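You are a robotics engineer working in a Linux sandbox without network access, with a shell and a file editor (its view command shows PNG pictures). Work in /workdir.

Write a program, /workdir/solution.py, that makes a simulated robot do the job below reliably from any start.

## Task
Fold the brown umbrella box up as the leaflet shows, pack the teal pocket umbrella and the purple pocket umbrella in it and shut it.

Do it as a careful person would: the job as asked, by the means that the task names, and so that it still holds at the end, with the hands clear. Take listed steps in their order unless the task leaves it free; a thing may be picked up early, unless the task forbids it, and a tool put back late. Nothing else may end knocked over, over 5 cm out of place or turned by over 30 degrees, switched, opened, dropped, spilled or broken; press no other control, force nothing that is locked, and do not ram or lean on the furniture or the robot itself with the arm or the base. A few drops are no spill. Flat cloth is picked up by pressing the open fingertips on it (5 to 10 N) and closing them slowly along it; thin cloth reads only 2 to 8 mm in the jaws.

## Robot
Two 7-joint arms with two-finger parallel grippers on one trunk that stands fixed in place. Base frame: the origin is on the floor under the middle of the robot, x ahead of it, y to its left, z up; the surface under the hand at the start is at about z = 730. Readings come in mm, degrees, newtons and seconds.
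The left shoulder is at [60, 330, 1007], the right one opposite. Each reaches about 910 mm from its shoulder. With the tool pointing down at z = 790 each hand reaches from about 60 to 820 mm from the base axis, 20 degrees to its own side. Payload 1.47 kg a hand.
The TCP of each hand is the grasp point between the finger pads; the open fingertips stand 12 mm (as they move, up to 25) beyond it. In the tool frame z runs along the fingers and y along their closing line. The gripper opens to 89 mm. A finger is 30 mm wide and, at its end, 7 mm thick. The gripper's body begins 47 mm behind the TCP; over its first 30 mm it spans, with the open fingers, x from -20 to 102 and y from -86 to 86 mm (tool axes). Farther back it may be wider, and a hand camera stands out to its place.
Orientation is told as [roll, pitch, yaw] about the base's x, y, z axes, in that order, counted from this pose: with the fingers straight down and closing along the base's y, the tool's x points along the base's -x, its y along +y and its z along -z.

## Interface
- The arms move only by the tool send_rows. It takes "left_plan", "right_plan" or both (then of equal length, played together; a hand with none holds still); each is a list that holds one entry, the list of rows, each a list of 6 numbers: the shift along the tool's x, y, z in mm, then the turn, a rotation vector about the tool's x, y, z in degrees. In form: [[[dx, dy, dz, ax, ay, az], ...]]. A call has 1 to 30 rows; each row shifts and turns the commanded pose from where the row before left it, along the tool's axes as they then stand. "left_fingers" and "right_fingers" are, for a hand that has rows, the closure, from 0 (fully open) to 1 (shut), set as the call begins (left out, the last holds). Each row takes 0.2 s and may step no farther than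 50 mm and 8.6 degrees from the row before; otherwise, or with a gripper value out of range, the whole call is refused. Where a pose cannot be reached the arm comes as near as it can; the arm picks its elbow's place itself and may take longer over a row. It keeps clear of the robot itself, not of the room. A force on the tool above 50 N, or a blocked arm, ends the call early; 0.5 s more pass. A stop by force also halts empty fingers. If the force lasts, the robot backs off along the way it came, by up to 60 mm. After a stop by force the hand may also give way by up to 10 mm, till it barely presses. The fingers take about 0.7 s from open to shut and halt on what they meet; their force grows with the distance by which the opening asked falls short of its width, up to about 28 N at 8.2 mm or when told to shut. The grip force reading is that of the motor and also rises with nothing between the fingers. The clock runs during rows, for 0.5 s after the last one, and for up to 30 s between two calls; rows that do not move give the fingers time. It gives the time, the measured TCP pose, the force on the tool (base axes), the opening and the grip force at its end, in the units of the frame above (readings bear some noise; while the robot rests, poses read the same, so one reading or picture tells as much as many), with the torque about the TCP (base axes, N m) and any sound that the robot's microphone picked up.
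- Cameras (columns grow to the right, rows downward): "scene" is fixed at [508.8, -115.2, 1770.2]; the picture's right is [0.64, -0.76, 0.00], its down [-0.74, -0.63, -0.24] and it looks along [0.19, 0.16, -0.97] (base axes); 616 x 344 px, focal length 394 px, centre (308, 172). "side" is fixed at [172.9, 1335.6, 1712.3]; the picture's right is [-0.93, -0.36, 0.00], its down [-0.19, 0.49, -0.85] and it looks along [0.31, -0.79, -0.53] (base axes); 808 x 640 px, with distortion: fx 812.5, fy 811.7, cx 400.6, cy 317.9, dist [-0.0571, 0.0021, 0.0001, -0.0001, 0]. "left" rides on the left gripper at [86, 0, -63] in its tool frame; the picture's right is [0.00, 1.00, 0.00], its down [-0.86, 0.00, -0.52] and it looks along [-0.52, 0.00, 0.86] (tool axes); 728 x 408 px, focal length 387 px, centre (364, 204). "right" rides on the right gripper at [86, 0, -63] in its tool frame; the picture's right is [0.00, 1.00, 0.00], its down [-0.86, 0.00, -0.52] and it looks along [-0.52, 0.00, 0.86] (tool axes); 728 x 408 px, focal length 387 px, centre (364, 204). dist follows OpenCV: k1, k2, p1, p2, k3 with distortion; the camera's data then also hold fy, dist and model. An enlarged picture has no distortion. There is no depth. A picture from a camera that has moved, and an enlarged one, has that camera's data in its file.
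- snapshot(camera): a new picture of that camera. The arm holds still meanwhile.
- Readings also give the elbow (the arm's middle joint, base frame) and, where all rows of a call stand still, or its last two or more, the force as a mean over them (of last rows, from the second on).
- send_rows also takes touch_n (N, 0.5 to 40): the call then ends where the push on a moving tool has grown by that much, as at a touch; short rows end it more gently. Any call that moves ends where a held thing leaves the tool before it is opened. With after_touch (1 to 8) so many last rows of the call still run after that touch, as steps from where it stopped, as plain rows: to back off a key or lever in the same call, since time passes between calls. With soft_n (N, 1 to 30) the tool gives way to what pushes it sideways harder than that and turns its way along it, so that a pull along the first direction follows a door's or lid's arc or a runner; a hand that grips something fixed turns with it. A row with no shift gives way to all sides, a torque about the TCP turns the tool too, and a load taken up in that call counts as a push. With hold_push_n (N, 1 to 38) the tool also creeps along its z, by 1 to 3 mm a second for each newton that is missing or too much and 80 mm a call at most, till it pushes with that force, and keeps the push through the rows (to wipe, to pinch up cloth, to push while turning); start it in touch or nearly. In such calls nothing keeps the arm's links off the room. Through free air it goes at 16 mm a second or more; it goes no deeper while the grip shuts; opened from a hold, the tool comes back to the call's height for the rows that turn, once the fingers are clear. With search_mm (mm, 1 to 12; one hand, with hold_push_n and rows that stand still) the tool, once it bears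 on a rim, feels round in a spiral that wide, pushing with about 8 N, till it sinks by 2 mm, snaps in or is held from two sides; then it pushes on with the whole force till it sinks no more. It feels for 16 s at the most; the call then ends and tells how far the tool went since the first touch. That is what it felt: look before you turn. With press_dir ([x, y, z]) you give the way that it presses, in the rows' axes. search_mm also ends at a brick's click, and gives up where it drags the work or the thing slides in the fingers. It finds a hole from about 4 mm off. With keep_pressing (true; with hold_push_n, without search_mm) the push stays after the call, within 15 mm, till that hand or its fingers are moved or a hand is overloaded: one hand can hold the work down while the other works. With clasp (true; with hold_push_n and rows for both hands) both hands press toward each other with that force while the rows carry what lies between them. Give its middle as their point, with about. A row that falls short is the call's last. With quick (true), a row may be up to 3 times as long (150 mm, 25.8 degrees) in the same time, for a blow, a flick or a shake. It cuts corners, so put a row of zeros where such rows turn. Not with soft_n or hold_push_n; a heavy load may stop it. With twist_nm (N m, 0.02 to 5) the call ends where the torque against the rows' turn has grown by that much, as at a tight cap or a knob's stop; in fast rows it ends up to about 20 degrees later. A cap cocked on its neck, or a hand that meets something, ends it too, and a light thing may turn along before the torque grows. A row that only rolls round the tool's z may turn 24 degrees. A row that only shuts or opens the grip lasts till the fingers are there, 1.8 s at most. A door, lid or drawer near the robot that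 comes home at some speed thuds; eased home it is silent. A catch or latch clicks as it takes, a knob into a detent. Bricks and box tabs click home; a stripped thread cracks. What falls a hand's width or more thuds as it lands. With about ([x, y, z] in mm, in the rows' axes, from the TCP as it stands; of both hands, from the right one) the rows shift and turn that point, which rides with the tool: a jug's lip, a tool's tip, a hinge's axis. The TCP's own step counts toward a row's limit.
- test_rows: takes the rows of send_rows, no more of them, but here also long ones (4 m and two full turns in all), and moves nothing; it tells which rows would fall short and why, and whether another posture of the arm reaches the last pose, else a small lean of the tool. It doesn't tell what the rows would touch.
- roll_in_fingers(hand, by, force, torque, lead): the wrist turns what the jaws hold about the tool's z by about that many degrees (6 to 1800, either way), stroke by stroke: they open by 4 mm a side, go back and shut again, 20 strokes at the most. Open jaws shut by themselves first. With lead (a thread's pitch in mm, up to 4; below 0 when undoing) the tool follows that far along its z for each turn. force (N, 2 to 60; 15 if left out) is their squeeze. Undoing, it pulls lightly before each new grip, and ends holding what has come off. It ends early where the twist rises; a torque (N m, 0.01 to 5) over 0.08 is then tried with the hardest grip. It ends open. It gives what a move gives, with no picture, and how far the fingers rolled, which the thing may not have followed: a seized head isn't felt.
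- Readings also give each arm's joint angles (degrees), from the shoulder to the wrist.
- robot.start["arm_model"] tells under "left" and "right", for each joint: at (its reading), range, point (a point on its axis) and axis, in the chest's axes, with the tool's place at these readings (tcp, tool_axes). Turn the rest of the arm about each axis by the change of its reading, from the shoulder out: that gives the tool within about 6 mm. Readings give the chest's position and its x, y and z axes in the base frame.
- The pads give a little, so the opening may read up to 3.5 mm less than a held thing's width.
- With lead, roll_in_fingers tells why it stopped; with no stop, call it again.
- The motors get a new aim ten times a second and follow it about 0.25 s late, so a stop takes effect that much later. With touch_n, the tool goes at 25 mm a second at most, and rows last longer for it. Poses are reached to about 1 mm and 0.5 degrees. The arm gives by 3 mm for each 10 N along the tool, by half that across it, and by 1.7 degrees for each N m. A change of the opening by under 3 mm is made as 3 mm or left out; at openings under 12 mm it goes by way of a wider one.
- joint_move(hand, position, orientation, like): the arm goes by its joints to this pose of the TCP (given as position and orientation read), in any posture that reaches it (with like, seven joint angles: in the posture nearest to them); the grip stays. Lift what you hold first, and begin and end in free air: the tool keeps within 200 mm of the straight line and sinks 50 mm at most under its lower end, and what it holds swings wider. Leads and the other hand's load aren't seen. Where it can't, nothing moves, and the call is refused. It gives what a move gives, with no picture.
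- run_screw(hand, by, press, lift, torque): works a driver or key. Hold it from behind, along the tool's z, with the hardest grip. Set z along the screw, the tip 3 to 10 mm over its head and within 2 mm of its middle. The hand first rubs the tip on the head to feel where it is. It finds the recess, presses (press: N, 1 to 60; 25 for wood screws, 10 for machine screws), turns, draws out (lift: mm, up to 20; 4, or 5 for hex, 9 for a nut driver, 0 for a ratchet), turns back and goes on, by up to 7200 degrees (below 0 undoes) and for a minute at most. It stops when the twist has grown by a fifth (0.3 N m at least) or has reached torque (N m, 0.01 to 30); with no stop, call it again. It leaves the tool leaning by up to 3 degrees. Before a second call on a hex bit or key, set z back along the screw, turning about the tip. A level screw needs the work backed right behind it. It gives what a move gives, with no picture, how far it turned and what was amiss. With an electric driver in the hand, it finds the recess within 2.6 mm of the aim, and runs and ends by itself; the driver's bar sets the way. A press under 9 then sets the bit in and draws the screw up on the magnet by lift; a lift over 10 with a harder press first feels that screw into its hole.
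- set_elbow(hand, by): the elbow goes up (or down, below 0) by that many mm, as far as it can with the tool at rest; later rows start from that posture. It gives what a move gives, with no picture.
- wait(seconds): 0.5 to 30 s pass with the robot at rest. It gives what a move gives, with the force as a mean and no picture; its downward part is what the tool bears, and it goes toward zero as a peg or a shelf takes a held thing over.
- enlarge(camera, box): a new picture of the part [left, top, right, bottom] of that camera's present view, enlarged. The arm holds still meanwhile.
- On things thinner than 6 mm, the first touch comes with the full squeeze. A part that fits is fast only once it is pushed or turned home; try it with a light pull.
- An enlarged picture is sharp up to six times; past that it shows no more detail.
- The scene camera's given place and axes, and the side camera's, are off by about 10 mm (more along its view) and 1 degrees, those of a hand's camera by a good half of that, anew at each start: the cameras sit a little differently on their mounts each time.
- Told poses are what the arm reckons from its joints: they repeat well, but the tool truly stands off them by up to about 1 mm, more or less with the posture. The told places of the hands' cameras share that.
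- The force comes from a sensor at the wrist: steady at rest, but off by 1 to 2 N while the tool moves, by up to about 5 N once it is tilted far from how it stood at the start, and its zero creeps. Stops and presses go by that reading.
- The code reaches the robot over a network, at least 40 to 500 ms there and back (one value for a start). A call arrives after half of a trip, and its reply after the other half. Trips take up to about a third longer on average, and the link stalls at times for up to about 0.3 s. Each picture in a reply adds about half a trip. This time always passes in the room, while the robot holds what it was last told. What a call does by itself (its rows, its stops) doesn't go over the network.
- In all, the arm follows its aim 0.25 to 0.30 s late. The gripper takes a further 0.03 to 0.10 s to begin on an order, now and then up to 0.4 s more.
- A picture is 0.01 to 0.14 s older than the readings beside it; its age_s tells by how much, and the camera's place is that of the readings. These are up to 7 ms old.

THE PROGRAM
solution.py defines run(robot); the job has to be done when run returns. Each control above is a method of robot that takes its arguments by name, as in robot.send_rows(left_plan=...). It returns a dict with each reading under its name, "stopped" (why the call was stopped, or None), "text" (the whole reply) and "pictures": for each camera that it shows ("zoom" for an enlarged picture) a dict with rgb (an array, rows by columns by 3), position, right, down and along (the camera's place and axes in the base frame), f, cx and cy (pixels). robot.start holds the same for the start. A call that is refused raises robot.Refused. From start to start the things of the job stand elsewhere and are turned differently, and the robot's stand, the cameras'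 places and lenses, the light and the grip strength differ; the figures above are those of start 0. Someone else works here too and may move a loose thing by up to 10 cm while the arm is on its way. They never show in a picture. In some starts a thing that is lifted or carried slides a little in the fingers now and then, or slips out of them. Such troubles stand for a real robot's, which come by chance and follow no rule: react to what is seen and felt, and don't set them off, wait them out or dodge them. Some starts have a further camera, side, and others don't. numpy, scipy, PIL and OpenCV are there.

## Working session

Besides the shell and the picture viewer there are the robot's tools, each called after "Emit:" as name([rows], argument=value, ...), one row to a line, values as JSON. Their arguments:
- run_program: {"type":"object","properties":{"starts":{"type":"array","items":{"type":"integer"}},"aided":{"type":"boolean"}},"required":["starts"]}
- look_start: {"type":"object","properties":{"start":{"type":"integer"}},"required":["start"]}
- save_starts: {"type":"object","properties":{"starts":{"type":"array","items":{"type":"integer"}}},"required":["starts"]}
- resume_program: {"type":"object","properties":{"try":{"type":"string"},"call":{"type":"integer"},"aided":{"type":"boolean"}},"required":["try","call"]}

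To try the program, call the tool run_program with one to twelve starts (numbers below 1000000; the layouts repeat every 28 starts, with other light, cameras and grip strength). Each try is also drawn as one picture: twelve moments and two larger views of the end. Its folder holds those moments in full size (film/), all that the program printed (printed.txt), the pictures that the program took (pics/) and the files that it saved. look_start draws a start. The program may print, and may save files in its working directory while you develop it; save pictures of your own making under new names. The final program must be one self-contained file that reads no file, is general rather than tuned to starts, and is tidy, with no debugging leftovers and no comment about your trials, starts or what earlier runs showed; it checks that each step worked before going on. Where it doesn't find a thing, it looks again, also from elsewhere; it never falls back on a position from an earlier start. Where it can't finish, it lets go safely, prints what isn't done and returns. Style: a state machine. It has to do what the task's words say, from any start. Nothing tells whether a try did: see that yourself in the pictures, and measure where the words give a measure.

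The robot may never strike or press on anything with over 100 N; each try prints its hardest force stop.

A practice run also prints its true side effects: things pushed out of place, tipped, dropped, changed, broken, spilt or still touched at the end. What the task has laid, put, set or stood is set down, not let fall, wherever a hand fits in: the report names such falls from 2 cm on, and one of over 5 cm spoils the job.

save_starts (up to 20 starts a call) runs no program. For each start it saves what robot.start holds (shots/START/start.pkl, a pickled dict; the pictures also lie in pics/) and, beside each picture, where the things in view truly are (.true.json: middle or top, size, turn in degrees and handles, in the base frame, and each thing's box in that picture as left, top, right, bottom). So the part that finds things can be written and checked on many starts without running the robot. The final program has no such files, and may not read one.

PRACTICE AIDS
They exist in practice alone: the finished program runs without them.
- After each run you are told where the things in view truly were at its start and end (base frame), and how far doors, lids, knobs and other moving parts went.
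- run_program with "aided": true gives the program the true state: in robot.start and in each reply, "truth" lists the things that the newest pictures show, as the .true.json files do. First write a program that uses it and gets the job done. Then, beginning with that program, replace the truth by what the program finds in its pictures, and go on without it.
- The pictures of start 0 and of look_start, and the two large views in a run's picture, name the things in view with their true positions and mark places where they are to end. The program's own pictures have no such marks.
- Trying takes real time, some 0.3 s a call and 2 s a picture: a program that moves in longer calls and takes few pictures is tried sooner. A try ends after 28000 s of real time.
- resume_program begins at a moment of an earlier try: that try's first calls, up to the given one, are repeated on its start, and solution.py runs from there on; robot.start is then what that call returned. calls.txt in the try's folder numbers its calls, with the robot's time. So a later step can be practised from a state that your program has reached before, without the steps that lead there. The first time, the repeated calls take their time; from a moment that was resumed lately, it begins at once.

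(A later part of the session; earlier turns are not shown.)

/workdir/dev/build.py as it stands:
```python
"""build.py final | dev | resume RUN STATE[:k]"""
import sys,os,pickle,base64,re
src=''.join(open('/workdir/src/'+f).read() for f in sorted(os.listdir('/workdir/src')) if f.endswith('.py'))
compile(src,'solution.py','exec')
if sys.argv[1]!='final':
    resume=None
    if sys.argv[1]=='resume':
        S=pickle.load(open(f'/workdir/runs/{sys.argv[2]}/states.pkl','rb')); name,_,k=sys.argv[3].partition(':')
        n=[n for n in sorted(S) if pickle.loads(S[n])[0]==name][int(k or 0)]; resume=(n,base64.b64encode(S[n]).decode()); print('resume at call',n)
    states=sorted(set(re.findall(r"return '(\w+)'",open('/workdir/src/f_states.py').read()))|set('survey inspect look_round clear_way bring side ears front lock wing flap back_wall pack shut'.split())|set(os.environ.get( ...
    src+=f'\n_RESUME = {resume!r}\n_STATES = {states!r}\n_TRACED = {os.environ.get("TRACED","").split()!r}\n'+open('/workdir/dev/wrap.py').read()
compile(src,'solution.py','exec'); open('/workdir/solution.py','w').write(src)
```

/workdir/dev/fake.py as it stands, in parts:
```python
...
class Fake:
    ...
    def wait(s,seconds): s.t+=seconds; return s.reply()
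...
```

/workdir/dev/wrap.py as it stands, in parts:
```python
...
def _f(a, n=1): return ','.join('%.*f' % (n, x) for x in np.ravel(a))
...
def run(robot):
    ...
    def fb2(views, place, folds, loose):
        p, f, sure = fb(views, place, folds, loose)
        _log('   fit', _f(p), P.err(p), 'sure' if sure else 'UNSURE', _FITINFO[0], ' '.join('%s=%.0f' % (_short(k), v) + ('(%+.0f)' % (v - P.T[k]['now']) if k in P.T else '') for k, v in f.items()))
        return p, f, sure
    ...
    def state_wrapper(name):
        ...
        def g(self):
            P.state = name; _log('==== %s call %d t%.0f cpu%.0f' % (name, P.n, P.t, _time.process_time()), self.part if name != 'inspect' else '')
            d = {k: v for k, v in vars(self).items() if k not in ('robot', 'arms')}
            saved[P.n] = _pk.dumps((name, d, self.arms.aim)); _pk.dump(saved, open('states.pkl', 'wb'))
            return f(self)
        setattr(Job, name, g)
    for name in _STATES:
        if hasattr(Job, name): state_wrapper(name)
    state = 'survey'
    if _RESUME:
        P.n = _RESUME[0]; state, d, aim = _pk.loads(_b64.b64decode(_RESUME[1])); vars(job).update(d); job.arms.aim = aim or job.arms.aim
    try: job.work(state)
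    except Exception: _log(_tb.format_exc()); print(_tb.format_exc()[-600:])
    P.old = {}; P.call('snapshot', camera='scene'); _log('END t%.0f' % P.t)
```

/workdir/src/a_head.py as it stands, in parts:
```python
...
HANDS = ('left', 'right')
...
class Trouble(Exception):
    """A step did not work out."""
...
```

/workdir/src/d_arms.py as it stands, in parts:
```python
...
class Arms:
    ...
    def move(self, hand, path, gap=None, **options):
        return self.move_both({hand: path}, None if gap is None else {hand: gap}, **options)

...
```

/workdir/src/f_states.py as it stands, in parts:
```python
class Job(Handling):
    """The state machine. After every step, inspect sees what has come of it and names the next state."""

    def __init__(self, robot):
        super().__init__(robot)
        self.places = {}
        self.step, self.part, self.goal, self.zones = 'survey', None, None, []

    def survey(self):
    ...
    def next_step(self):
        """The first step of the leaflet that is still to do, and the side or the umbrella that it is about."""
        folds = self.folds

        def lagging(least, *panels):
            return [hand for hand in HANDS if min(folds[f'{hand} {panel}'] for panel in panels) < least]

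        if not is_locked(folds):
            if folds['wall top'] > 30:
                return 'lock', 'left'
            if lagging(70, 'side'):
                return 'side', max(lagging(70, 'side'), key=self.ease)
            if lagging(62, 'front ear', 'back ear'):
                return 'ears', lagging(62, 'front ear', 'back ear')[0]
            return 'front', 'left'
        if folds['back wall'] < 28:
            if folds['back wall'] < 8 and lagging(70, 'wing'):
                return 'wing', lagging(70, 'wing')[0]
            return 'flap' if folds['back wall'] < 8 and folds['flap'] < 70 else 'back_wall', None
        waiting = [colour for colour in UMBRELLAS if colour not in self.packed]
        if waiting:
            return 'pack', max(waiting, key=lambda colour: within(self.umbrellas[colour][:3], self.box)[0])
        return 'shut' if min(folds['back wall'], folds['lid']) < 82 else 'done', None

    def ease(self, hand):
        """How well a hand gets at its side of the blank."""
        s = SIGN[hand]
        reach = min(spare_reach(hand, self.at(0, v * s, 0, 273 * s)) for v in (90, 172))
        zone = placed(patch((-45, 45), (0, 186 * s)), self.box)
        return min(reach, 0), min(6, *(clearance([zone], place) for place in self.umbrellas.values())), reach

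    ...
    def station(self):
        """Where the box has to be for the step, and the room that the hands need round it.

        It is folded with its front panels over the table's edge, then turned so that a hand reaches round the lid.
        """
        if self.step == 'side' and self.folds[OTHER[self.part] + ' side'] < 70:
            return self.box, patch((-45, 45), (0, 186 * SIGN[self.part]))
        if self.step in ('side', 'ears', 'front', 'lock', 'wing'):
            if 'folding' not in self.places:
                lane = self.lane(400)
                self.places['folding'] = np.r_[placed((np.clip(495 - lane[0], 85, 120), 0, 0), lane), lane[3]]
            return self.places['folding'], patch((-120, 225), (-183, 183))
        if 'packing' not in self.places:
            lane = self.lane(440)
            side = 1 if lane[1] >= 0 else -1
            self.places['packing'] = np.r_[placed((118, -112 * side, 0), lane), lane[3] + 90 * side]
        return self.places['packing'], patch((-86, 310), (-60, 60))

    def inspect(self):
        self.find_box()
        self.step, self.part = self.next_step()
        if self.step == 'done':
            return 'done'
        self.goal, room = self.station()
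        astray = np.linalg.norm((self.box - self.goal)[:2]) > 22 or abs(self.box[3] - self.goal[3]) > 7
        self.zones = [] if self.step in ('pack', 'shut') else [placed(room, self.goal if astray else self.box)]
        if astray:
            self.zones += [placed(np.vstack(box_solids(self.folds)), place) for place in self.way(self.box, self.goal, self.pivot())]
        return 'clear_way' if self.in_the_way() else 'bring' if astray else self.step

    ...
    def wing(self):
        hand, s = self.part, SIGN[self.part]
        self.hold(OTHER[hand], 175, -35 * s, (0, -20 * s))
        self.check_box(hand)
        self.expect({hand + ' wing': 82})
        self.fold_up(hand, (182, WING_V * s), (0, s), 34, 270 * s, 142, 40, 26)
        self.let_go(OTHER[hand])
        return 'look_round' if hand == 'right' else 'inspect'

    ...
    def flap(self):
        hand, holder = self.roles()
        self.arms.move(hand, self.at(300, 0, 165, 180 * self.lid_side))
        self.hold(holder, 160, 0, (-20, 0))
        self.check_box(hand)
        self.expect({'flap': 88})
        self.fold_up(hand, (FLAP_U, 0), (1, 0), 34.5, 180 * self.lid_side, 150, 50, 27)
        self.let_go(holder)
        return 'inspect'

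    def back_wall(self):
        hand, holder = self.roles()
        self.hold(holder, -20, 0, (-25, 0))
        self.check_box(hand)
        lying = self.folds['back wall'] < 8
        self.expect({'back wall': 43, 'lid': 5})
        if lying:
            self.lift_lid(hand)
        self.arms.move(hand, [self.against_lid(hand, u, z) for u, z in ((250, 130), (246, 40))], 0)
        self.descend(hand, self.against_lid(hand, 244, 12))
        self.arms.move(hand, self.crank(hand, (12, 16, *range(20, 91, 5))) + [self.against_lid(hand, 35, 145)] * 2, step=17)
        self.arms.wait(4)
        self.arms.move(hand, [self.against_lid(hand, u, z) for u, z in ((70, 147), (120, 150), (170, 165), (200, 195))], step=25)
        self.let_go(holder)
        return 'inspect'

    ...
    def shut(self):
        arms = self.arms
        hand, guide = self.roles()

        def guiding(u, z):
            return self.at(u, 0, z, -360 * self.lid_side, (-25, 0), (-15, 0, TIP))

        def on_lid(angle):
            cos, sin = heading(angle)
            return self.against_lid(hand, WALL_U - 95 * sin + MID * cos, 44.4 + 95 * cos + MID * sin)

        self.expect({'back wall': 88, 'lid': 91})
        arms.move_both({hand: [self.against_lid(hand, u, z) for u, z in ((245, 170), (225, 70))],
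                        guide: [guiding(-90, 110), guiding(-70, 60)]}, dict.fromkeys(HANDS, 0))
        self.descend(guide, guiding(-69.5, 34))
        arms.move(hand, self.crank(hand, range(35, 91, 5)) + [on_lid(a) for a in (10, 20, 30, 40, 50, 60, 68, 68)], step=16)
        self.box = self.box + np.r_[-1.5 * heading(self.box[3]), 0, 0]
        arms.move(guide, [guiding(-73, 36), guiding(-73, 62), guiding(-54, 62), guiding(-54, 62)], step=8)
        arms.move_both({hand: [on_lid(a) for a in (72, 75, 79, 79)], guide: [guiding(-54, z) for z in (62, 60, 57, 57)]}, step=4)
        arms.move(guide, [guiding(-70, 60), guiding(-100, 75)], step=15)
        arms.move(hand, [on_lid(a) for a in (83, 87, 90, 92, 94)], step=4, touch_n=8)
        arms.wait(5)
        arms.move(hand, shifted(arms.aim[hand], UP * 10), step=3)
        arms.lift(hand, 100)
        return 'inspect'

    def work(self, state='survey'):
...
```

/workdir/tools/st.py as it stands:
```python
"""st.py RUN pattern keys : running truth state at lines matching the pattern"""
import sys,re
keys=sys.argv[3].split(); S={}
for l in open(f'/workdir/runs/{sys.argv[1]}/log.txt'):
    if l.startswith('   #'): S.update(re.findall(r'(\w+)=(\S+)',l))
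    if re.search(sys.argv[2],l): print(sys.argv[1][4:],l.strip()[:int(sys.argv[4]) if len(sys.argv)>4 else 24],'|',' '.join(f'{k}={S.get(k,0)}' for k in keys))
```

```bash
cd /workdir; python3 - <<'E'
p='src/f_states.py'; s=open(p).read()
s=s.replace('''        if folds['back wall'] < 28:
            if folds['back wall'] < 8 and lagging(70, 'wing'):
                return 'wing', lagging(70, 'wing')[0]
            return 'flap' if folds['back wall'] < 8 and folds['flap'] < 70 else 'back_wall', None
''','''        if self.lid_slope() < 8:
            if lagging(55, 'wing'):
                return 'wing', lagging(55, 'wing')[0]
            if folds['flap'] < 55:
                return 'flap', None
        if self.lid_slope() < 33:
            return 'back_wall', None
''')
s=s.replace("'shut' if min(folds['back wall'], folds['lid']) < 82 else 'done'","'shut' if self.lid_slope() < 172 else 'done'")
s=s.replace("    def ease(self","    def lid_slope(self):\n        return self.folds['back wall'] + self.folds['lid']\n\n    def ease(self")
s=s.replace("lying = self.folds['back wall'] < 8","lying = self.lid_slope() < 8")
s=s.replace("85, 120), 0, 0)","85, 112), 0, 0)").replace("[:2]) > 22 or","[:2]) > 30 or")
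s=s.replace("{hand + ' wing': 82}","{hand + ' wing': 0.6 * WING_OVER}").replace("270 * s, 142, 40, 26","270 * s, WING_OVER, 40, 26")
s=s.replace("{'flap': 88}","{'flap': 0.6 * FLAP_OVER}").replace("self.lid_side, 150, 50, 27","self.lid_side, FLAP_OVER, 50, 27")
s=s.replace("class Job(Handling):","WING_OVER, FLAP_OVER = 135, 150\n\n\nclass Job(Handling):")
s=s.replace("""for a in (10, 20, 30, 40, 50, 60, 68, 68)], step=16)""","""for a in (10, 20, 30)], step=16)
        if arms.move(hand, [on_lid(a) for a in (40, 50, 60, 68, 68)], step=8, touch_n=12):
            raise Trouble('the wings did not go in')""")
open(p,'w').write(s)
p='dev/wrap.py'; s=open(p).read()
s=s.replace("for k, v in f.items()))","for k, v in f.items() if k in loose))")
s=s.replace("self.part if name != 'inspect' else '')","self.part if name != 'inspect' else 'J %s | %s' % tuple(_f(self.arms.reading[h + '_joint angles'], 0) for h in HANDS))")
s=s.replace("    try: job.work(state)","    if _EXTRA: exec(_EXTRA, globals(), dict(P=P, job=job))\n    try: job.work(state)\n    except SystemExit: pass")
open(p,'w').write(s)
p='dev/build.py'; s=open(p).read()
s=s.replace("    src+=f'\\n_RESUME","    extra=open(os.environ['EXTRA']).read() if os.environ.get('EXTRA') else ''\n    src+=f'\\n_EXTRA = {extra!r}\\n_RESUME")
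open(p,'w').write(s)
E
cat > dev/x_variants.py <<'E'
_V={607:(135,150),583:(130,150),475:(125,150),572:(118,150),598:(135,135),566:(130,125),514:(142,115),522:(130,135)}
globals()['WING_OVER'],globals()['FLAP_OVER']=_V[int(P.T['box']['centre'][0])]
def _once(f):
    def g(self):
        if getattr(self,'did_shut',0): self.arms.wait(10); raise SystemExit
        self.did_shut=1; return f(self)
    return g
Job.shut=_once(Job.shut)
E
EXTRA=dev/x_variants.py python3 dev/build.py dev; python3 dev/fake.py 0
```

```text
0 t 524 calls 230 pics 60  1 [] {}
```

Emit:
run_program(starts=[0,3,6,11,21,5,9,17], aided=true)

```text
start 0: the program ran to its end; ended at 641 s after 296 calls; force stops 0; side effects: none; picture: runs/033_start0/film.png
truly, at the start (base frame, mm): brown umbrella box middle [607.0, -7.0, 731.0], turned -61.0 degrees; teal pocket umbrella middle [596.0, 279.0, 744.0], turned -105.0 degrees; brown umbrella box inside top [608.0, -6.0, 733.0], turned -61.0 degrees; purple pocket umbrella middle [606.0, -276.0, 744.0], turned -72.0 degrees; brown umbrella box inner wall middle [487.0, -74.0, 731.0], turned to 0.0 degrees (shut 90.0, open 0.0); brown umbrella box wall top middle [508.0, -62.0, 731.0], turned to -0.0 degrees (shut 90.0, open 0.0); brown umbrella box left front ear middle [468.0, 57.0, 731.0], turned to -0.0 degrees (shut 90.0, open 0.0); brown umbrella box left side middle [546.0, 101.0, 731.0], turned to 0.0 degrees (shut 90.0, open 0.0); brown umbrella box front wall middle [530.0, -50.0, 731.0], turned to -0.0 degrees (shut 90.0, open 0.0); brown umbrella box right front ear middle [588.0, -158.0, 731.0], turned to -0.0 degrees (shut 90.0, open 0.0); brown umbrella box left back ear middle [623.0, 143.0, 731.0],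 turned to 0.0 degrees (shut 90.0, open 0.0); brown umbrella box right side middle [667.0, -114.0, 731.0], turned to 0.0 degrees (shut 90.0, open 0.0); brown umbrella box left lid wing middle [703.0, 177.0, 731.0], turned to 0.0 degrees (shut 90.0, open 0.0); brown umbrella box back wall middle [684.0, 37.0, 731.0], turned to -0.0 degrees (shut 90.0, open 0.0); brown umbrella box right back ear middle [743.0, -71.0, 731.0], turned to 0.0 degrees (shut 90.0, open 0.0); brown umbrella box lid middle [756.0, 77.0, 731.0], turned to -0.0 degrees (shut 90.0, open 0.0)
truly, at the end (base frame, mm): brown umbrella box middle [524.0, -123.0, 731.0], turned -1.0 degrees; teal pocket umbrella middle [523.0, -87.0, 747.0], turned -91.0 degrees; brown umbrella box inside top [524.0, -122.0, 733.0], turned -1.0 degrees; purple pocket umbrella middle [523.0, -142.0, 747.0], turned -91.0 degrees; brown umbrella box lid flap middle [527.0, 8.0, 882.0], turned to 88.6 degrees (shut 90.0, open 0.0); brown umbrella box wall top middle [523.0, -187.0, 775.0], turned to 86.4 degrees (shut 90.0, open 0.0); brown umbrella box lid middle [526.0, -2.0, 819.0], turned to 18.7 degrees (shut 90.0, open 0.0); brown umbrella box front wall middle [523.0, -190.0, 753.0], turned to 89.3 degrees (shut 90.0, open 0.0); brown umbrella box inner wall middle [523.0, -183.0, 754.0], turned to 92.7 degrees (shut 90.0, open 0.0); brown umbrella box right front ear middle [598.0, -188.0, 754.0], turned to 89.5 degrees (shut 90.0, open 0.0); brown umbrella box left front ear middle [448.0, -185.0, 754.0], turned to 89.5 degrees (shut 90.0, open 0.0); brown umbrella box left lid wing middle [426.0, -13.0, 828.0], turned to 80.2 degrees (shut 90.0, open 0.0); brown umbrella box right lid wing middle [627.0,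 -17.0, 828.0], turned to 77.2 degrees (shut 90.0, open 0.0); brown umbrella box right side middle [626.0, -125.0, 753.0], turned to 88.8 degrees (shut 90.0, open 0.0); brown umbrella box left side middle [422.0, -121.0, 753.0], turned to 88.9 degrees (shut 90.0, open 0.0); brown umbrella box left back ear middle [448.0, -59.0, 753.0], turned to 90.6 degrees (shut 90.0, open 0.0)
truly, parts that move: brown umbrella box inner wall turns from 90 (shut) to 0 (open) degrees: 0 at the start, 0 to 110.8 on the way, 92.7 at the end; brown umbrella box wall top turns from 90 (shut) to 0 (open) degrees: -0 at the start, -0 to 97.9 on the way, 86.4 at the end; brown umbrella box left front ear turns from 90 (shut) to 0 (open) degrees: -0 at the start, -19.4 to 134.8 on the way, 89.5 at the end; brown umbrella box left side turns from 90 (shut) to 0 (open) degrees: 0 at the start, 0 to 142.9 on the way, 88.9 at the end; brown umbrella box front wall turns from 90 (shut) to 0 (open) degrees: -0 at the start, -0 to 90.6 on the way, 89.3 at the end; brown umbrella box right front ear turns from 90 (shut) to 0 (open) degrees: -0 at the start, -14.5 to 132.2 on the way, 89.5 at the end; brown umbrella box left back ear turns from 90 (shut) to 0 (open) degrees: 0 at the start, -19.4 to 155.8 on the way, 90.6 at the end; brown umbrella box right side turns from 90 (shut) to 0 (open) degrees: 0 at the start, 0 to 141.3 on the way, 88.8 at the end
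shut: the wings did not go in

start 3: the program ran to its end; ended at 731 s after 311 calls; force stops 0; side effects: none; picture: runs/033_start3/film.png
truly, at the start (base frame, mm): brown umbrella box middle [583.0, -110.0, 731.0], turned -54.0 degrees; teal pocket umbrella middle [597.0, 174.0, 744.0], turned -89.0 degrees; brown umbrella box inside top [584.0, -109.0, 733.0], turned -54.0 degrees; purple pocket umbrella middle [608.0, -343.0, 744.0], turned -53.0 degrees; brown umbrella box left side middle [511.0, -10.0, 731.0], turned to 0.0 degrees (shut 90.0, open 0.0); brown umbrella box left back ear middle [583.0, 41.0, 731.0], turned to 0.0 degrees (shut 90.0, open 0.0); brown umbrella box inner wall middle [471.0, -190.0, 731.0], turned to 0.0 degrees (shut 90.0, open 0.0); brown umbrella box wall top middle [491.0, -176.0, 731.0], turned to -0.0 degrees (shut 90.0, open 0.0); brown umbrella box front wall middle [511.0, -161.0, 731.0], turned to -0.0 degrees (shut 90.0, open 0.0); brown umbrella box left front ear middle [438.0, -62.0, 731.0], turned to -0.0 degrees (shut 90.0, open 0.0); brown umbrella box right front ear middle [581.0, -262.0, 731.0], turned to -0.0 degrees (shut 90.0, open 0.0); brown umbrella box left lid wing middle [659.0, 83.0, 731.0], turned to 0.0 degrees (shut 90.0, open 0.0); brown umbrella box right side middle [655.0, -210.0, 731.0], turned to 0.0 degrees (shut 90.0, open 0.0); brown umbrella box back wall middle [655.0, -59.0, 731.0], turned to -0.0 degrees (shut 90.0, open 0.0); brown umbrella box lid middle [722.0, -10.0, 731.0], turned to -0.0 degrees (shut 90.0, open 0.0); brown umbrella box right back ear middle [726.0, -159.0, 731.0], turned to 0.0 degrees (shut 90.0, open 0.0)
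truly, at the end (base frame, mm): brown umbrella box middle [525.0, 58.0, 731.0], turned -178.0 degrees; teal pocket umbrella middle [525.0, 80.0, 747.0], turned -88.0 degrees; brown umbrella box inside top [525.0, 56.0, 733.0], turned -178.0 degrees; purple pocket umbrella middle [525.0, 21.0, 747.0], turned -88.0 degrees; brown umbrella box lid flap middle [529.0, -70.0, 883.0], turned to 89.0 degrees (shut 90.0, open 0.0); brown umbrella box wall top middle [524.0, 121.0, 775.0], turned to 84.8 degrees (shut 90.0, open 0.0); brown umbrella box lid middle [529.0, -62.0, 820.0], turned to 20.1 degrees (shut 90.0, open 0.0); brown umbrella box front wall middle [523.0, 125.0, 753.0], turned to 89.3 degrees (shut 90.0, open 0.0); brown umbrella box inner wall middle [524.0, 118.0, 754.0], turned to 94.2 degrees (shut 90.0, open 0.0); brown umbrella box left front ear middle [598.0, 123.0, 754.0], turned to 89.5 degrees (shut 90.0, open 0.0); brown umbrella box right front ear middle [449.0, 119.0, 754.0], turned to 89.5 degrees (shut 90.0, open 0.0); brown umbrella box right lid wing middle [427.0, -52.0, 828.0], turned to 73.7 degrees (shut 90.0, open 0.0); brown umbrella box left lid wing middle [630.0, -46.0, 828.0], turned to 74.6 degrees (shut 90.0, open 0.0); brown umbrella box left side middle [627.0, 61.0, 753.0], turned to 88.8 degrees (shut 90.0, open 0.0); brown umbrella box right side middle [424.0, 55.0, 753.0], turned to 88.8 degrees (shut 90.0, open 0.0); brown umbrella box left back ear middle [605.0, -3.0, 753.0], turned to 89.7 degrees (shut 90.0, open 0.0)
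truly, parts that move: brown umbrella box left side turns from 90 (shut) to 0 (open) degrees: 0 at the start, 0 to 140.6 on the way, 88.8 at the end; brown umbrella box left back ear turns from 90 (shut) to 0 (open) degrees: 0 at the start, -13.1 to 153.6 on the way, 89.7 at the end; brown umbrella box inner wall turns from 90 (shut) to 0 (open) degrees: 0 at the start, 0 to 108.5 on the way, 94.2 at the end; brown umbrella box wall top turns from 90 (shut) to 0 (open) degrees: -0 at the start, -0 to 97.7 on the way, 84.8 at the end; brown umbrella box front wall turns from 90 (shut) to 0 (open) degrees: -0 at the start, -0 to 90.6 on the way, 89.3 at the end; brown umbrella box left front ear turns from 90 (shut) to 0 (open) degrees: -0 at the start, -13.1 to 134.8 on the way, 89.5 at the end; brown umbrella box right front ear turns from 90 (shut) to 0 (open) degrees: -0 at the start, -22.2 to 133.6 on the way, 89.5 at the end; brown umbrella box left lid wing turns from 90 (shut) to 0 (open) degrees: 0 at the start, 0 to 131.2 on the way, 74.6 at the end
shut: the wings did not go in

start 6: the program ran to its end; ended at 573 s after 296 calls; force stops 0; side effects: none; picture: runs/033_start6/film.png
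truly, at the start (base frame, mm): brown umbrella box middle [475.0, 56.0, 731.0], turned -90.0 degrees; teal pocket umbrella middle [526.0, 321.0, 744.0], turned -71.0 degrees; brown umbrella box inside top [476.0, 56.0, 733.0], turned -90.0 degrees; purple pocket umbrella middle [518.0, -217.0, 744.0], turned -91.0 degrees; brown umbrella box right side middle [474.0, -67.0, 731.0], turned to 0.0 degrees (shut 90.0, open 0.0); brown umbrella box right front ear middle [384.0, -66.0, 731.0], turned to -0.0 degrees (shut 90.0, open 0.0); brown umbrella box left front ear middle [385.0, 180.0, 731.0], turned to -0.0 degrees (shut 90.0, open 0.0); brown umbrella box right back ear middle [561.0, -67.0, 731.0], turned to 0.0 degrees (shut 90.0, open 0.0); brown umbrella box left side middle [475.0, 180.0, 731.0], turned to 0.0 degrees (shut 90.0, open 0.0); brown umbrella box front wall middle [386.0, 57.0, 731.0], turned to -0.0 degrees (shut 90.0, open 0.0); brown umbrella box left back ear middle [563.0, 179.0, 731.0], turned to 0.0 degrees (shut 90.0, open 0.0); brown umbrella box wall top middle [361.0, 57.0, 731.0], turned to -0.0 degrees (shut 90.0, open 0.0); brown umbrella box inner wall middle [337.0, 57.0, 731.0], turned to 0.0 degrees (shut 90.0, open 0.0); brown umbrella box right lid wing middle [648.0, -58.0, 731.0], turned to 0.0 degrees (shut 90.0, open 0.0); brown umbrella box back wall middle [563.0, 56.0, 731.0], turned to -0.0 degrees (shut 90.0, open 0.0); brown umbrella box left lid wing middle [649.0, 168.0, 731.0], turned to 0.0 degrees (shut 90.0, open 0.0)
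truly, at the end (base frame, mm): brown umbrella box middle [427.0, -95.0, 731.0], turned 0.0 degrees; teal pocket umbrella middle [426.0, -57.0, 747.0], turned -90.0 degrees; brown umbrella box inside top [427.0, -93.0, 733.0], turned 0.0 degrees; purple pocket umbrella middle [426.0, -116.0, 747.0], turned -90.0 degrees; brown umbrella box lid flap middle [427.0, 37.0, 882.0], turned to 88.3 degrees (shut 90.0, open 0.0); brown umbrella box wall top middle [426.0, -158.0, 775.0], turned to 84.1 degrees (shut 90.0, open 0.0); brown umbrella box lid middle [427.0, 27.0, 819.0], turned to 18.4 degrees (shut 90.0, open 0.0); brown umbrella box front wall middle [426.0, -162.0, 753.0], turned to 89.3 degrees (shut 90.0, open 0.0); brown umbrella box inner wall middle [426.0, -154.0, 754.0], turned to 94.9 degrees (shut 90.0, open 0.0); brown umbrella box left front ear middle [352.0, -158.0, 754.0], turned to 89.7 degrees (shut 90.0, open 0.0); brown umbrella box right front ear middle [501.0, -158.0, 754.0], turned to 89.5 degrees (shut 90.0, open 0.0); brown umbrella box left lid wing middle [325.0, 15.0, 828.0], turned to 73.0 degrees (shut 90.0, open 0.0); brown umbrella box right lid wing middle [529.0, 14.0, 828.0], turned to 71.1 degrees (shut 90.0, open 0.0); brown umbrella box left side middle [325.0, -94.0, 753.0], turned to 88.7 degrees (shut 90.0, open 0.0); brown umbrella box right side middle [529.0, -95.0, 753.0], turned to 88.7 degrees (shut 90.0, open 0.0); brown umbrella box left back ear middle [349.0, -31.0, 753.0], turned to 90.3 degrees (shut 90.0, open 0.0)
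truly, parts that move: brown umbrella box right side turns from 90 (shut) to 0 (open) degrees: 0 at the start, 0 to 141.9 on the way, 88.7 at the end; brown umbrella box right front ear turns from 90 (shut) to 0 (open) degrees: -0 at the start, -16 to 137.8 on the way, 89.5 at the end; brown umbrella box left front ear turns from 90 (shut) to 0 (open) degrees: -0 at the start, -16.5 to 132.2 on the way, 89.7 at the end; brown umbrella box right back ear turns from 90 (shut) to 0 (open) degrees: 0 at the start, -16 to 155.3 on the way, 84.7 at the end; brown umbrella box left side turns from 90 (shut) to 0 (open) degrees: 0 at the start, 0 to 141.9 on the way, 88.7 at the end; brown umbrella box front wall turns from 90 (shut) to 0 (open) degrees: -0 at the start, -0 to 90.6 on the way, 89.3 at the end; brown umbrella box left back ear turns from 90 (shut) to 0 (open) degrees: 0 at the start, -16.5 to 156.1 on the way, 90.3 at the end; brown umbrella box wall top turns from 90 (shut) to 0 (open) degrees: -0 at the start, -0 to 96.7 on the way, 84.1 at the end
shut: the wings did not go in

start 11: the program ran to its end; ended at 612 s after 297 calls; force stops 0; side effects: none; picture: runs/033_start11/film.png
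truly, at the start (base frame, mm): brown umbrella box middle [572.0, -109.0, 731.0], turned -85.0 degrees; teal pocket umbrella middle [573.0, 170.0, 744.0], turned -119.0 degrees; brown umbrella box inside top [574.0, -109.0, 733.0], turned -85.0 degrees; purple pocket umbrella middle [567.0, -362.0, 744.0], turned -100.0 degrees; brown umbrella box right front ear middle [493.0, -240.0, 731.0], turned to -0.0 degrees (shut 90.0, open 0.0); brown umbrella box inner wall middle [435.0, -122.0, 731.0], turned to 0.0 degrees (shut 90.0, open 0.0); brown umbrella box wall top middle [459.0, -120.0, 731.0], turned to -0.0 degrees (shut 90.0, open 0.0); brown umbrella box right side middle [583.0, -232.0, 731.0], turned to 0.0 degrees (shut 90.0, open 0.0); brown umbrella box front wall middle [484.0, -117.0, 731.0], turned to -0.0 degrees (shut 90.0, open 0.0); brown umbrella box right back ear middle [670.0, -224.0, 731.0], turned to 0.0 degrees (shut 90.0, open 0.0); brown umbrella box left front ear middle [471.0, 5.0, 731.0], turned to -0.0 degrees (shut 90.0, open 0.0); brown umbrella box back wall middle [660.0, -101.0, 731.0], turned to -0.0 degrees (shut 90.0, open 0.0)
truly, at the end (base frame, mm): brown umbrella box middle [474.0, 10.0, 731.0], turned -178.0 degrees; teal pocket umbrella middle [472.0, 31.0, 747.0], turned -88.0 degrees; brown umbrella box inside top [474.0, 8.0, 733.0], turned -178.0 degrees; purple pocket umbrella middle [474.0, -27.0, 747.0], turned -88.0 degrees; brown umbrella box lid flap middle [478.0, -118.0, 883.0], turned to 89.0 degrees (shut 90.0, open 0.0); brown umbrella box wall top middle [471.0, 74.0, 775.0], turned to 85.3 degrees (shut 90.0, open 0.0); brown umbrella box lid middle [478.0, -110.0, 820.0], turned to 19.7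 degrees (shut 90.0, open 0.0); brown umbrella box front wall middle [471.0, 77.0, 753.0], turned to 89.3 degrees (shut 90.0, open 0.0); brown umbrella box inner wall middle [471.0, 70.0, 754.0], turned to 93.7 degrees (shut 90.0, open 0.0); brown umbrella box right front ear middle [397.0, 71.0, 754.0], turned to 89.5 degrees (shut 90.0, open 0.0); brown umbrella box left front ear middle [546.0, 76.0, 754.0], turned to 89.5 degrees (shut 90.0, open 0.0); brown umbrella box right lid wing middle [374.0, -101.0, 828.0], turned to 66.3 degrees (shut 90.0, open 0.0); brown umbrella box left lid wing middle [581.0, -94.0, 828.0], turned to 65.5 degrees (shut 90.0, open 0.0); brown umbrella box right side middle [372.0, 7.0, 753.0], turned to 88.8 degrees (shut 90.0, open 0.0); brown umbrella box left side middle [575.0, 14.0, 753.0], turned to 88.8 degrees (shut 90.0, open 0.0); brown umbrella box right back ear middle [398.0, -56.0, 753.0], turned to 89.4 degrees (shut 90.0, open 0.0)
truly, parts that move: brown umbrella box right front ear turns from 90 (shut) to 0 (open) degrees: -0 at the start, -20.9 to 136.2 on the way, 89.5 at the end; brown umbrella box inner wall turns from 90 (shut) to 0 (open) degrees: 0 at the start, 0 to 109 on the way, 93.7 at the end; brown umbrella box wall top turns from 90 (shut) to 0 (open) degrees: -0 at the start, -0 to 96.7 on the way, 85.3 at the end; brown umbrella box right side turns from 90 (shut) to 0 (open) degrees: 0 at the start, 0 to 143.5 on the way, 88.8 at the end; brown umbrella box front wall turns from 90 (shut) to 0 (open) degrees: -0 at the start, -0 to 90.7 on the way, 89.3 at the end; brown umbrella box right back ear turns from 90 (shut) to 0 (open) degrees: 0 at the start, -20.9 to 154.1 on the way, 89.4 at the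 end; brown umbrella box left front ear turns from 90 (shut) to 0 (open) degrees: -0 at the start, -12.9 to 133.7 on the way, 89.5 at the end; brown umbrella box back wall turns from 90 (shut) to 0 (open) degrees: -0 at the start, -0.2 to 90.7 on the way, 90.3 at the end
shut: the wings did not go in

start 21: the program ran to its end; ended at 625 s after 295 calls; force stops 0; side effects: none; picture: runs/033_start21/film.png
truly, at the start (base frame, mm): brown umbrella box middle [598.0, -4.0, 731.0], turned -65.0 degrees; teal pocket umbrella middle [607.0, 290.0, 744.0], turned -116.0 degrees; brown umbrella box inside top [599.0, -3.0, 733.0], turned -65.0 degrees; purple pocket umbrella middle [612.0, -245.0, 744.0], turned -116.0 degrees; brown umbrella box right front ear middle [569.0, -154.0, 731.0], turned to -0.0 degrees (shut 90.0, open 0.0); brown umbrella box inner wall middle [473.0, -63.0, 731.0], turned to 0.0 degrees (shut 90.0, open 0.0); brown umbrella box wall top middle [495.0, -53.0, 731.0], turned to -0.0 degrees (shut 90.0, open 0.0); brown umbrella box front wall middle [518.0, -42.0, 731.0], turned to -0.0 degrees (shut 90.0, open 0.0); brown umbrella box right side middle [650.0, -115.0, 731.0], turned to 0.0 degrees (shut 90.0, open 0.0); brown umbrella box left front ear middle [463.0, 68.0, 731.0], turned to -0.0 degrees (shut 90.0, open 0.0); brown umbrella box right back ear middle [729.0, -78.0, 731.0], turned to 0.0 degrees (shut 90.0, open 0.0); brown umbrella box back wall middle [677.0, 34.0, 731.0], turned to -0.0 degrees (shut 90.0, open 0.0); brown umbrella box left side middle [545.0, 107.0, 731.0], turned to 0.0 degrees (shut 90.0, open 0.0)
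truly, at the end (base frame, mm): brown umbrella box middle [519.0, -94.0, 731.0], turned 1.0 degrees; teal pocket umbrella middle [519.0, -57.0, 747.0], turned -89.0 degrees; brown umbrella box inside top [519.0, -93.0, 733.0], turned 1.0 degrees; purple pocket umbrella middle [519.0, -116.0, 747.0], turned -89.0 degrees; brown umbrella box lid flap middle [517.0, 81.0, 862.0], turned to 79.8 degrees (shut 90.0, open 0.0); brown umbrella box wall top middle [520.0, -158.0, 775.0], turned to 85.9 degrees (shut 90.0, open 0.0); brown umbrella box lid middle [517.0, 48.0, 804.0], turned to 4.9 degrees (shut 90.0, open 0.0); brown umbrella box front wall middle [520.0, -161.0, 753.0], turned to 89.3 degrees (shut 90.0, open 0.0); brown umbrella box inner wall middle [520.0, -154.0, 754.0], turned to 93.1 degrees (shut 90.0, open 0.0); brown umbrella box left front ear middle [445.0, -159.0, 754.0], turned to 89.5 degrees (shut 90.0, open 0.0); brown umbrella box right front ear middle [595.0, -157.0, 753.0], turned to 89.5 degrees (shut 90.0, open 0.0); brown umbrella box right lid wing middle [618.0, 40.0, 816.0], turned to 78.1 degrees (shut 90.0, open 0.0); brown umbrella box left lid wing middle [418.0, 37.0, 817.0], turned to 79.7 degrees (shut 90.0, open 0.0); brown umbrella box left side middle [417.0, -96.0, 753.0], turned to 88.8 degrees (shut 90.0, open 0.0); brown umbrella box right side middle [621.0, -93.0, 753.0], turned to 89.3 degrees (shut 90.0, open 0.0); brown umbrella box back wall middle [518.0, -11.0, 746.0], turned to 40.7 degrees (shut 90.0, open 0.0)
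truly, parts that move: brown umbrella box right front ear turns from 90 (shut) to 0 (open) degrees: -0 at the start, -17.6 to 134.1 on the way, 89.5 at the end; brown umbrella box inner wall turns from 90 (shut) to 0 (open) degrees: 0 at the start, 0 to 108.6 on the way, 93.1 at the end; brown umbrella box wall top turns from 90 (shut) to 0 (open) degrees: -0 at the start, -0 to 97.3 on the way, 85.9 at the end; brown umbrella box front wall turns from 90 (shut) to 0 (open) degrees: -0 at the start, -0 to 90.6 on the way, 89.3 at the end; brown umbrella box right side turns from 90 (shut) to 0 (open) degrees: 0 at the start, 0 to 142.2 on the way, 89.3 at the end; brown umbrella box left front ear turns from 90 (shut) to 0 (open) degrees: -0 at the start, -15.8 to 134.1 on the way, 89.5 at the end; brown umbrella box right back ear turns from 90 (shut) to 0 (open) degrees: 0 at the start, -17.6 to 155 on the way, 85 at the end; brown umbrella box back wall turns from 90 (shut) to 0 (open) degrees: -0 at the start, -0.2 to 90.6 on the way, 40.7 at the end
shut: a finger met something on its way down

start 5: the program ran to its end; ended at 707 s after 315 calls; force stops 1, the hardest at 50 N; side effects: none; picture: runs/033_start5/film.png
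truly, at the start (base frame, mm): brown umbrella box middle [566.0, -5.0, 731.0], turned -75.0 degrees; teal pocket umbrella middle [543.0, 222.0, 744.0], turned -74.0 degrees; brown umbrella box inside top [568.0, -4.0, 733.0], turned -75.0 degrees; purple pocket umbrella middle [564.0, -322.0, 744.0], turned -102.0 degrees; brown umbrella box left front ear middle [447.0, 91.0, 731.0], turned to -0.0 degrees (shut 90.0, open 0.0); brown umbrella box left side middle [535.0, 114.0, 731.0], turned to 0.0 degrees (shut 90.0, open 0.0); brown umbrella box left back ear middle [619.0, 137.0, 731.0], turned to 0.0 degrees (shut 90.0, open 0.0); brown umbrella box front wall middle [481.0, -27.0, 731.0], turned to -0.0 degrees (shut 90.0, open 0.0); brown umbrella box wall top middle [457.0, -34.0, 731.0], turned to -0.0 degrees (shut 90.0, open 0.0); brown umbrella box inner wall middle [433.0, -40.0, 731.0], turned to 0.0 degrees (shut 90.0, open 0.0); brown umbrella box back wall middle [652.0, 18.0, 731.0], turned to -0.0 degrees (shut 90.0, open 0.0); brown umbrella box left lid wing middle [705.0, 149.0, 731.0], turned to 0.0 degrees (shut 90.0, open 0.0)
truly, at the end (base frame, mm): brown umbrella box middle [477.0, 71.0, 731.0], turned -179.0 degrees; teal pocket umbrella middle [477.0, 93.0, 747.0], turned -89.0 degrees; brown umbrella box inside top [477.0, 69.0, 733.0], turned -179.0 degrees; purple pocket umbrella middle [476.0, 32.0, 747.0], turned -89.0 degrees; brown umbrella box lid flap middle [480.0, -59.0, 888.0], turned to 72.5 degrees (shut 90.0, open 0.0); brown umbrella box wall top middle [476.0, 134.0, 775.0], turned to 85.7 degrees (shut 90.0, open 0.0); brown umbrella box lid middle [480.0, -49.0, 820.0], turned to 20.0 degrees (shut 90.0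, open 0.0); brown umbrella box front wall middle [476.0, 138.0, 753.0], turned to 89.3 degrees (shut 90.0, open 0.0); brown umbrella box inner wall middle [476.0, 131.0, 754.0], turned to 93.3 degrees (shut 90.0, open 0.0); brown umbrella box left front ear middle [550.0, 136.0, 754.0], turned to 89.5 degrees (shut 90.0, open 0.0); brown umbrella box right front ear middle [401.0, 133.0, 753.0], turned to 89.5 degrees (shut 90.0, open 0.0); brown umbrella box right lid wing middle [378.0, -38.0, 828.0], turned to 73.9 degrees (shut 90.0, open 0.0); brown umbrella box left lid wing middle [580.0, -33.0, 828.0], turned to 76.5 degrees (shut 90.0, open 0.0); brown umbrella box left side middle [579.0, 73.0, 753.0], turned to 88.8 degrees (shut 90.0, open 0.0); brown umbrella box right side middle [375.0, 69.0, 753.0], turned to 89.0 degrees (shut 90.0, open 0.0); brown umbrella box right back ear middle [401.0, 6.0, 753.0], turned to 90.8 degrees (shut 90.0, open 0.0)
truly, parts that move: brown umbrella box left front ear turns from 90 (shut) to 0 (open) degrees: -0 at the start, -16 to 134.9 on the way, 89.5 at the end; brown umbrella box left side turns from 90 (shut) to 0 (open) degrees: 0 at the start, 0 to 141.7 on the way, 88.8 at the end; brown umbrella box left back ear turns from 90 (shut) to 0 (open) degrees: 0 at the start, -15.9 to 153 on the way, 90.3 at the end; brown umbrella box front wall turns from 90 (shut) to 0 (open) degrees: -0 at the start, -0 to 90.7 on the way, 89.3 at the end; brown umbrella box wall top turns from 90 (shut) to 0 (open) degrees: -0 at the start, -0 to 97.9 on the way, 85.7 at the end; brown umbrella box inner wall turns from 90 (shut) to 0 (open) degrees: 0 at the start, 0 to 108 on the way, 93.3 at the end; brown umbrella box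 back wall turns from 90 (shut) to 0 (open) degrees: -0 at the start, -0.2 to 90.6 on the way, 90.4 at the end; brown umbrella box left lid wing turns from 90 (shut) to 0 (open) degrees: 0 at the start, 0 to 132.3 on the way, 76.5 at the end
back_wall: stopped in row 1 (left hand): the force on the tool passed its limit at 50 N (the readings are from after the stop); the commanded pose is now the measured one
shut: the wings did not go in

start 9: the program ran to its end; ended at 669 s after 353 calls; force stops 0; side effects: none; picture: runs/033_start9/film.png
truly, at the start (base frame, mm): brown umbrella box middle [514.0, -11.0, 731.0], turned -117.0 degrees; teal pocket umbrella middle [545.0, 259.0, 744.0], turned -122.0 degrees; brown umbrella box inside top [515.0, -12.0, 733.0], turned -117.0 degrees; purple pocket umbrella middle [487.0, -304.0, 744.0], turned -98.0 degrees; brown umbrella box right side middle [457.0, -121.0, 731.0], turned to 0.0 degrees (shut 90.0, open 0.0); brown umbrella box right back ear middle [535.0, -161.0, 731.0], turned to 0.0 degrees (shut 90.0, open 0.0); brown umbrella box right front ear middle [377.0, -79.0, 731.0], turned to -0.0 degrees (shut 90.0, open 0.0); brown umbrella box left front ear middle [490.0, 139.0, 731.0], turned to -0.0 degrees (shut 90.0, open 0.0); brown umbrella box right lid wing middle [616.0, -192.0, 731.0], turned to 0.0 degrees (shut 90.0, open 0.0); brown umbrella box front wall middle [435.0, 29.0, 731.0], turned to -0.0 degrees (shut 90.0, open 0.0); brown umbrella box back wall middle [592.0, -52.0, 731.0], turned to -0.0 degrees (shut 90.0, open 0.0); brown umbrella box inner wall middle [391.0, 52.0, 731.0], turned to 0.0 degrees (shut 90.0, open 0.0); brown umbrella box wall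 top middle [413.0, 40.0, 731.0], turned to -0.0 degrees (shut 90.0, open 0.0); brown umbrella box left side middle [570.0, 98.0, 731.0], turned to 0.0 degrees (shut 90.0, open 0.0); brown umbrella box lid middle [666.0, -90.0, 731.0], turned to -0.0 degrees (shut 90.0, open 0.0); brown umbrella box left back ear middle [648.0, 58.0, 731.0], turned to 0.0 degrees (shut 90.0, open 0.0)
truly, at the end (base frame, mm): brown umbrella box middle [420.0, 94.0, 731.0], turned -179.0 degrees; teal pocket umbrella middle [421.0, 113.0, 747.0], turned -89.0 degrees; brown umbrella box inside top [420.0, 92.0, 733.0], turned -179.0 degrees; purple pocket umbrella middle [420.0, 58.0, 747.0], turned -89.0 degrees; brown umbrella box wall top middle [420.0, 157.0, 775.0], turned to 86.7 degrees (shut 90.0, open 0.0); brown umbrella box lid flap middle [420.0, 149.0, 766.0], turned to 89.2 degrees (shut 90.0, open 0.0); brown umbrella box front wall middle [420.0, 161.0, 753.0], turned to 89.3 degrees (shut 90.0, open 0.0); brown umbrella box inner wall middle [420.0, 153.0, 754.0], turned to 92.4 degrees (shut 90.0, open 0.0); brown umbrella box lid middle [420.0, 86.0, 779.0], turned to 89.1 degrees (shut 90.0, open 0.0); brown umbrella box left front ear middle [494.0, 158.0, 753.0], turned to 89.5 degrees (shut 90.0, open 0.0); brown umbrella box right front ear middle [345.0, 156.0, 753.0], turned to 89.5 degrees (shut 90.0, open 0.0); brown umbrella box left lid wing middle [518.0, 91.0, 763.0], turned to 87.2 degrees (shut 90.0, open 0.0); brown umbrella box right lid wing middle [323.0, 89.0, 763.0], turned to 87.4 degrees (shut 90.0, open 0.0); brown umbrella box left side middle [522.0, 95.0, 753.0], turned to 88.9 degrees (shut 90.0, open 0.0); brown umbrella box right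 side middle [319.0, 93.0, 753.0], turned to 89.6 degrees (shut 90.0, open 0.0); brown umbrella box back wall middle [421.0, 26.0, 753.0], turned to 86.7 degrees (shut 90.0, open 0.0)
truly, parts that move: brown umbrella box right side turns from 90 (shut) to 0 (open) degrees: 0 at the start, 0 to 141.9 on the way, 89.6 at the end; brown umbrella box right back ear turns from 90 (shut) to 0 (open) degrees: 0 at the start, -16.7 to 155.6 on the way, 90.1 at the end; brown umbrella box right front ear turns from 90 (shut) to 0 (open) degrees: -0 at the start, -16.8 to 136.1 on the way, 89.5 at the end; brown umbrella box left front ear turns from 90 (shut) to 0 (open) degrees: -0 at the start, -17.3 to 135.3 on the way, 89.5 at the end; brown umbrella box right lid wing turns from 90 (shut) to 0 (open) degrees: 0 at the start, 0 to 145.8 on the way, 87.4 at the end; brown umbrella box front wall turns from 90 (shut) to 0 (open) degrees: -0 at the start, -0 to 90.7 on the way, 89.3 at the end; brown umbrella box back wall turns from 90 (shut) to 0 (open) degrees: -0 at the start, -0.3 to 90.6 on the way, 86.7 at the end; brown umbrella box inner wall turns from 90 (shut) to 0 (open) degrees: 0 at the start, 0 to 108.8 on the way, 92.4 at the end
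back_wall: a finger met something on its way down
back_wall: the flap is not between the fingers
shut: a pose is out of reach

start 17: the program ran to its end; ended at 565 s after 294 calls; force stops 0; side effects: none; picture: runs/033_start17/film.png
truly, at the start (base frame, mm): brown umbrella box middle [522.0, 124.0, 731.0], turned -71.0 degrees; teal pocket umbrella middle [593.0, 397.0, 744.0], turned -128.0 degrees; brown umbrella box inside top [524.0, 124.0, 733.0], turned -71.0 degrees; purple pocket umbrella middle [557.0, -176.0, 744.0], turned -114.0 degrees; brown umbrella box right front ear middle [476.0, -22.0, 731.0], turned to -0.0 degrees (shut 90.0, open 0.0); brown umbrella box right side middle [561.0, 7.0, 731.0], turned to 0.0 degrees (shut 90.0, open 0.0); brown umbrella box left front ear middle [397.0, 211.0, 731.0], turned to -0.0 degrees (shut 90.0, open 0.0); brown umbrella box wall top middle [415.0, 88.0, 731.0], turned to -0.0 degrees (shut 90.0, open 0.0); brown umbrella box inner wall middle [392.0, 80.0, 731.0], turned to 0.0 degrees (shut 90.0, open 0.0); brown umbrella box front wall middle [438.0, 95.0, 731.0], turned to -0.0 degrees (shut 90.0, open 0.0); brown umbrella box left side middle [483.0, 240.0, 731.0], turned to 0.0 degrees (shut 90.0, open 0.0); brown umbrella box right back ear middle [644.0, 35.0, 731.0], turned to 0.0 degrees (shut 90.0, open 0.0); brown umbrella box left back ear middle [566.0, 268.0, 731.0], turned to 0.0 degrees (shut 90.0, open 0.0); brown umbrella box back wall middle [606.0, 152.0, 731.0], turned to -0.0 degrees (shut 90.0, open 0.0); brown umbrella box left lid wing middle [651.0, 286.0, 731.0], turned to 0.0 degrees (shut 90.0, open 0.0); brown umbrella box right lid wing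 middle [723.0, 72.0, 731.0], turned to 0.0 degrees (shut 90.0, open 0.0)
truly, at the end (base frame, mm): brown umbrella box middle [468.0, -17.0, 731.0], turned 0.0 degrees; teal pocket umbrella middle [468.0, 19.0, 747.0], turned -90.0 degrees; brown umbrella box inside top [468.0, -15.0, 733.0], turned 0.0 degrees; purple pocket umbrella middle [469.0, -35.0, 747.0], turned -90.0 degrees; brown umbrella box lid flap middle [467.0, 160.0, 861.0], turned to 78.8 degrees (shut 90.0, open 0.0); brown umbrella box wall top middle [469.0, -80.0, 775.0], turned to 87.4 degrees (shut 90.0, open 0.0); brown umbrella box lid middle [468.0, 126.0, 803.0], turned to 4.3 degrees (shut 90.0, open 0.0); brown umbrella box front wall middle [469.0, -84.0, 753.0], turned to 89.3 degrees (shut 90.0, open 0.0); brown umbrella box inner wall middle [469.0, -76.0, 754.0], turned to 91.6 degrees (shut 90.0, open 0.0); brown umbrella box left front ear middle [394.0, -81.0, 753.0], turned to 89.5 degrees (shut 90.0, open 0.0); brown umbrella box right front ear middle [543.0, -80.0, 753.0], turned to 89.5 degrees (shut 90.0, open 0.0); brown umbrella box left lid wing middle [367.0, 117.0, 816.0], turned to 76.7 degrees (shut 90.0, open 0.0); brown umbrella box right lid wing middle [569.0, 118.0, 816.0], turned to 75.3 degrees (shut 90.0, open 0.0); brown umbrella box left side middle [366.0, -17.0, 753.0], turned to 88.9 degrees (shut 90.0, open 0.0); brown umbrella box right side middle [570.0, -16.0, 753.0], turned to 89.4 degrees (shut 90.0, open 0.0); brown umbrella box back wall middle [468.0, 66.0, 746.0], turned to 40.6 degrees (shut 90.0, open 0.0)
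truly, parts that move: brown umbrella box right front ear turns from 90 (shut) to 0 (open) degrees: -0 at the start, -18.6 to 134.1 on the way, 89.5 at the end; brown umbrella box right side turns from 90 (shut) to 0 (open) degrees: 0 at the start, 0 to 142.7 on the way, 89.4 at the end; brown umbrella box left front ear turns from 90 (shut) to 0 (open) degrees: -0 at the start, -14.7 to 135.4 on the way, 89.5 at the end; brown umbrella box wall top turns from 90 (shut) to 0 (open) degrees: -0 at the start, -0 to 97.5 on the way, 87.4 at the end; brown umbrella box inner wall turns from 90 (shut) to 0 (open) degrees: 0 at the start, 0 to 109.2 on the way, 91.6 at the end; brown umbrella box front wall turns from 90 (shut) to 0 (open) degrees: -0 at the start, -0 to 90.6 on the way, 89.3 at the end; brown umbrella box left side turns from 90 (shut) to 0 (open) degrees: 0 at the start, 0 to 141.4 on the way, 88.9 at the end; brown umbrella box right back ear turns from 90 (shut) to 0 (open) degrees: 0 at the start, -18.6 to 153.4 on the way, 85.1 at the end
shut: a finger met something on its way down
```

```bash
cd /workdir; for s in 0 3 6 11 21 5 9 17; do python3 tools/st.py 033_start$s "==== shut|END|TROUBLE" "lwg rwg f bw lid ls rs" 60; done
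```

```text
start0 ==== shut call 285 t609 cpu17 None | lwg=80 rwg=80 f=89 bw=41 lid=5 ls=89 rs=89
start0 END t640 | lwg=80 rwg=77 f=89 bw=91 lid=19 ls=89 rs=89
start3 ==== shut call 300 t697 cpu18 None | lwg=75 rwg=76 f=89 bw=42 lid=5 ls=89 rs=90
start3 END t730 | lwg=75 rwg=74 f=89 bw=90 lid=20 ls=89 rs=89
start6 ==== shut call 285 t545 cpu17 None | lwg=74 rwg=73 f=88 bw=39 lid=4 ls=89 rs=89
start6 END t573 | lwg=73 rwg=71 f=88 bw=47 lid=18 ls=89 rs=89
start11 ==== shut call 286 t584 cpu18 None | lwg=66 rwg=70 f=89 bw=40 lid=5 ls=89 rs=90
start11 END t612 | lwg=66 rwg=66 f=89 bw=90 lid=20 ls=89 rs=89
start21 ==== shut call 286 t603 cpu18 None | lwg=80 rwg=78 f=80 bw=41 lid=5 ls=89 rs=89
start21 END t625 | lwg=80 rwg=78 f=80 bw=41 lid=5 ls=89 rs=89
start5 TROUBLE in lift_lid stopped in row 1 (left hand): the force  | lwg=77 rwg=76 f=90 bw=0 lid=0 ls=89 rs=90
start5 ==== shut call 304 t675 cpu19 None | lwg=77 rwg=76 f=73 bw=39 lid=5 ls=89 rs=90
start5 END t706 | lwg=76 rwg=74 f=72 bw=90 lid=20 ls=89 rs=89
start9 TROUBLE in lift_lid a finger met something on its way down | lwg=82 rwg=82 f=62 bw=0 lid=0 ls=89 rs=90
start9 TROUBLE in lift_lid the flap is not between the fingers | lwg=82 rwg=82 f=32 bw=0 lid=0 ls=89 rs=90
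start9 ==== shut call 339 t644 cpu21 None | lwg=82 rwg=82 f=68 bw=41 lid=4 ls=89 rs=90
start9 END t668 | lwg=87 rwg=87 f=89 bw=87 lid=89 ls=89 rs=90
start17 ==== shut call 285 t545 cpu18 None | lwg=77 rwg=75 f=79 bw=41 lid=4 ls=89 rs=89
start17 END t565 | lwg=77 rwg=75 f=79 bw=41 lid=4 ls=89 rs=89
```

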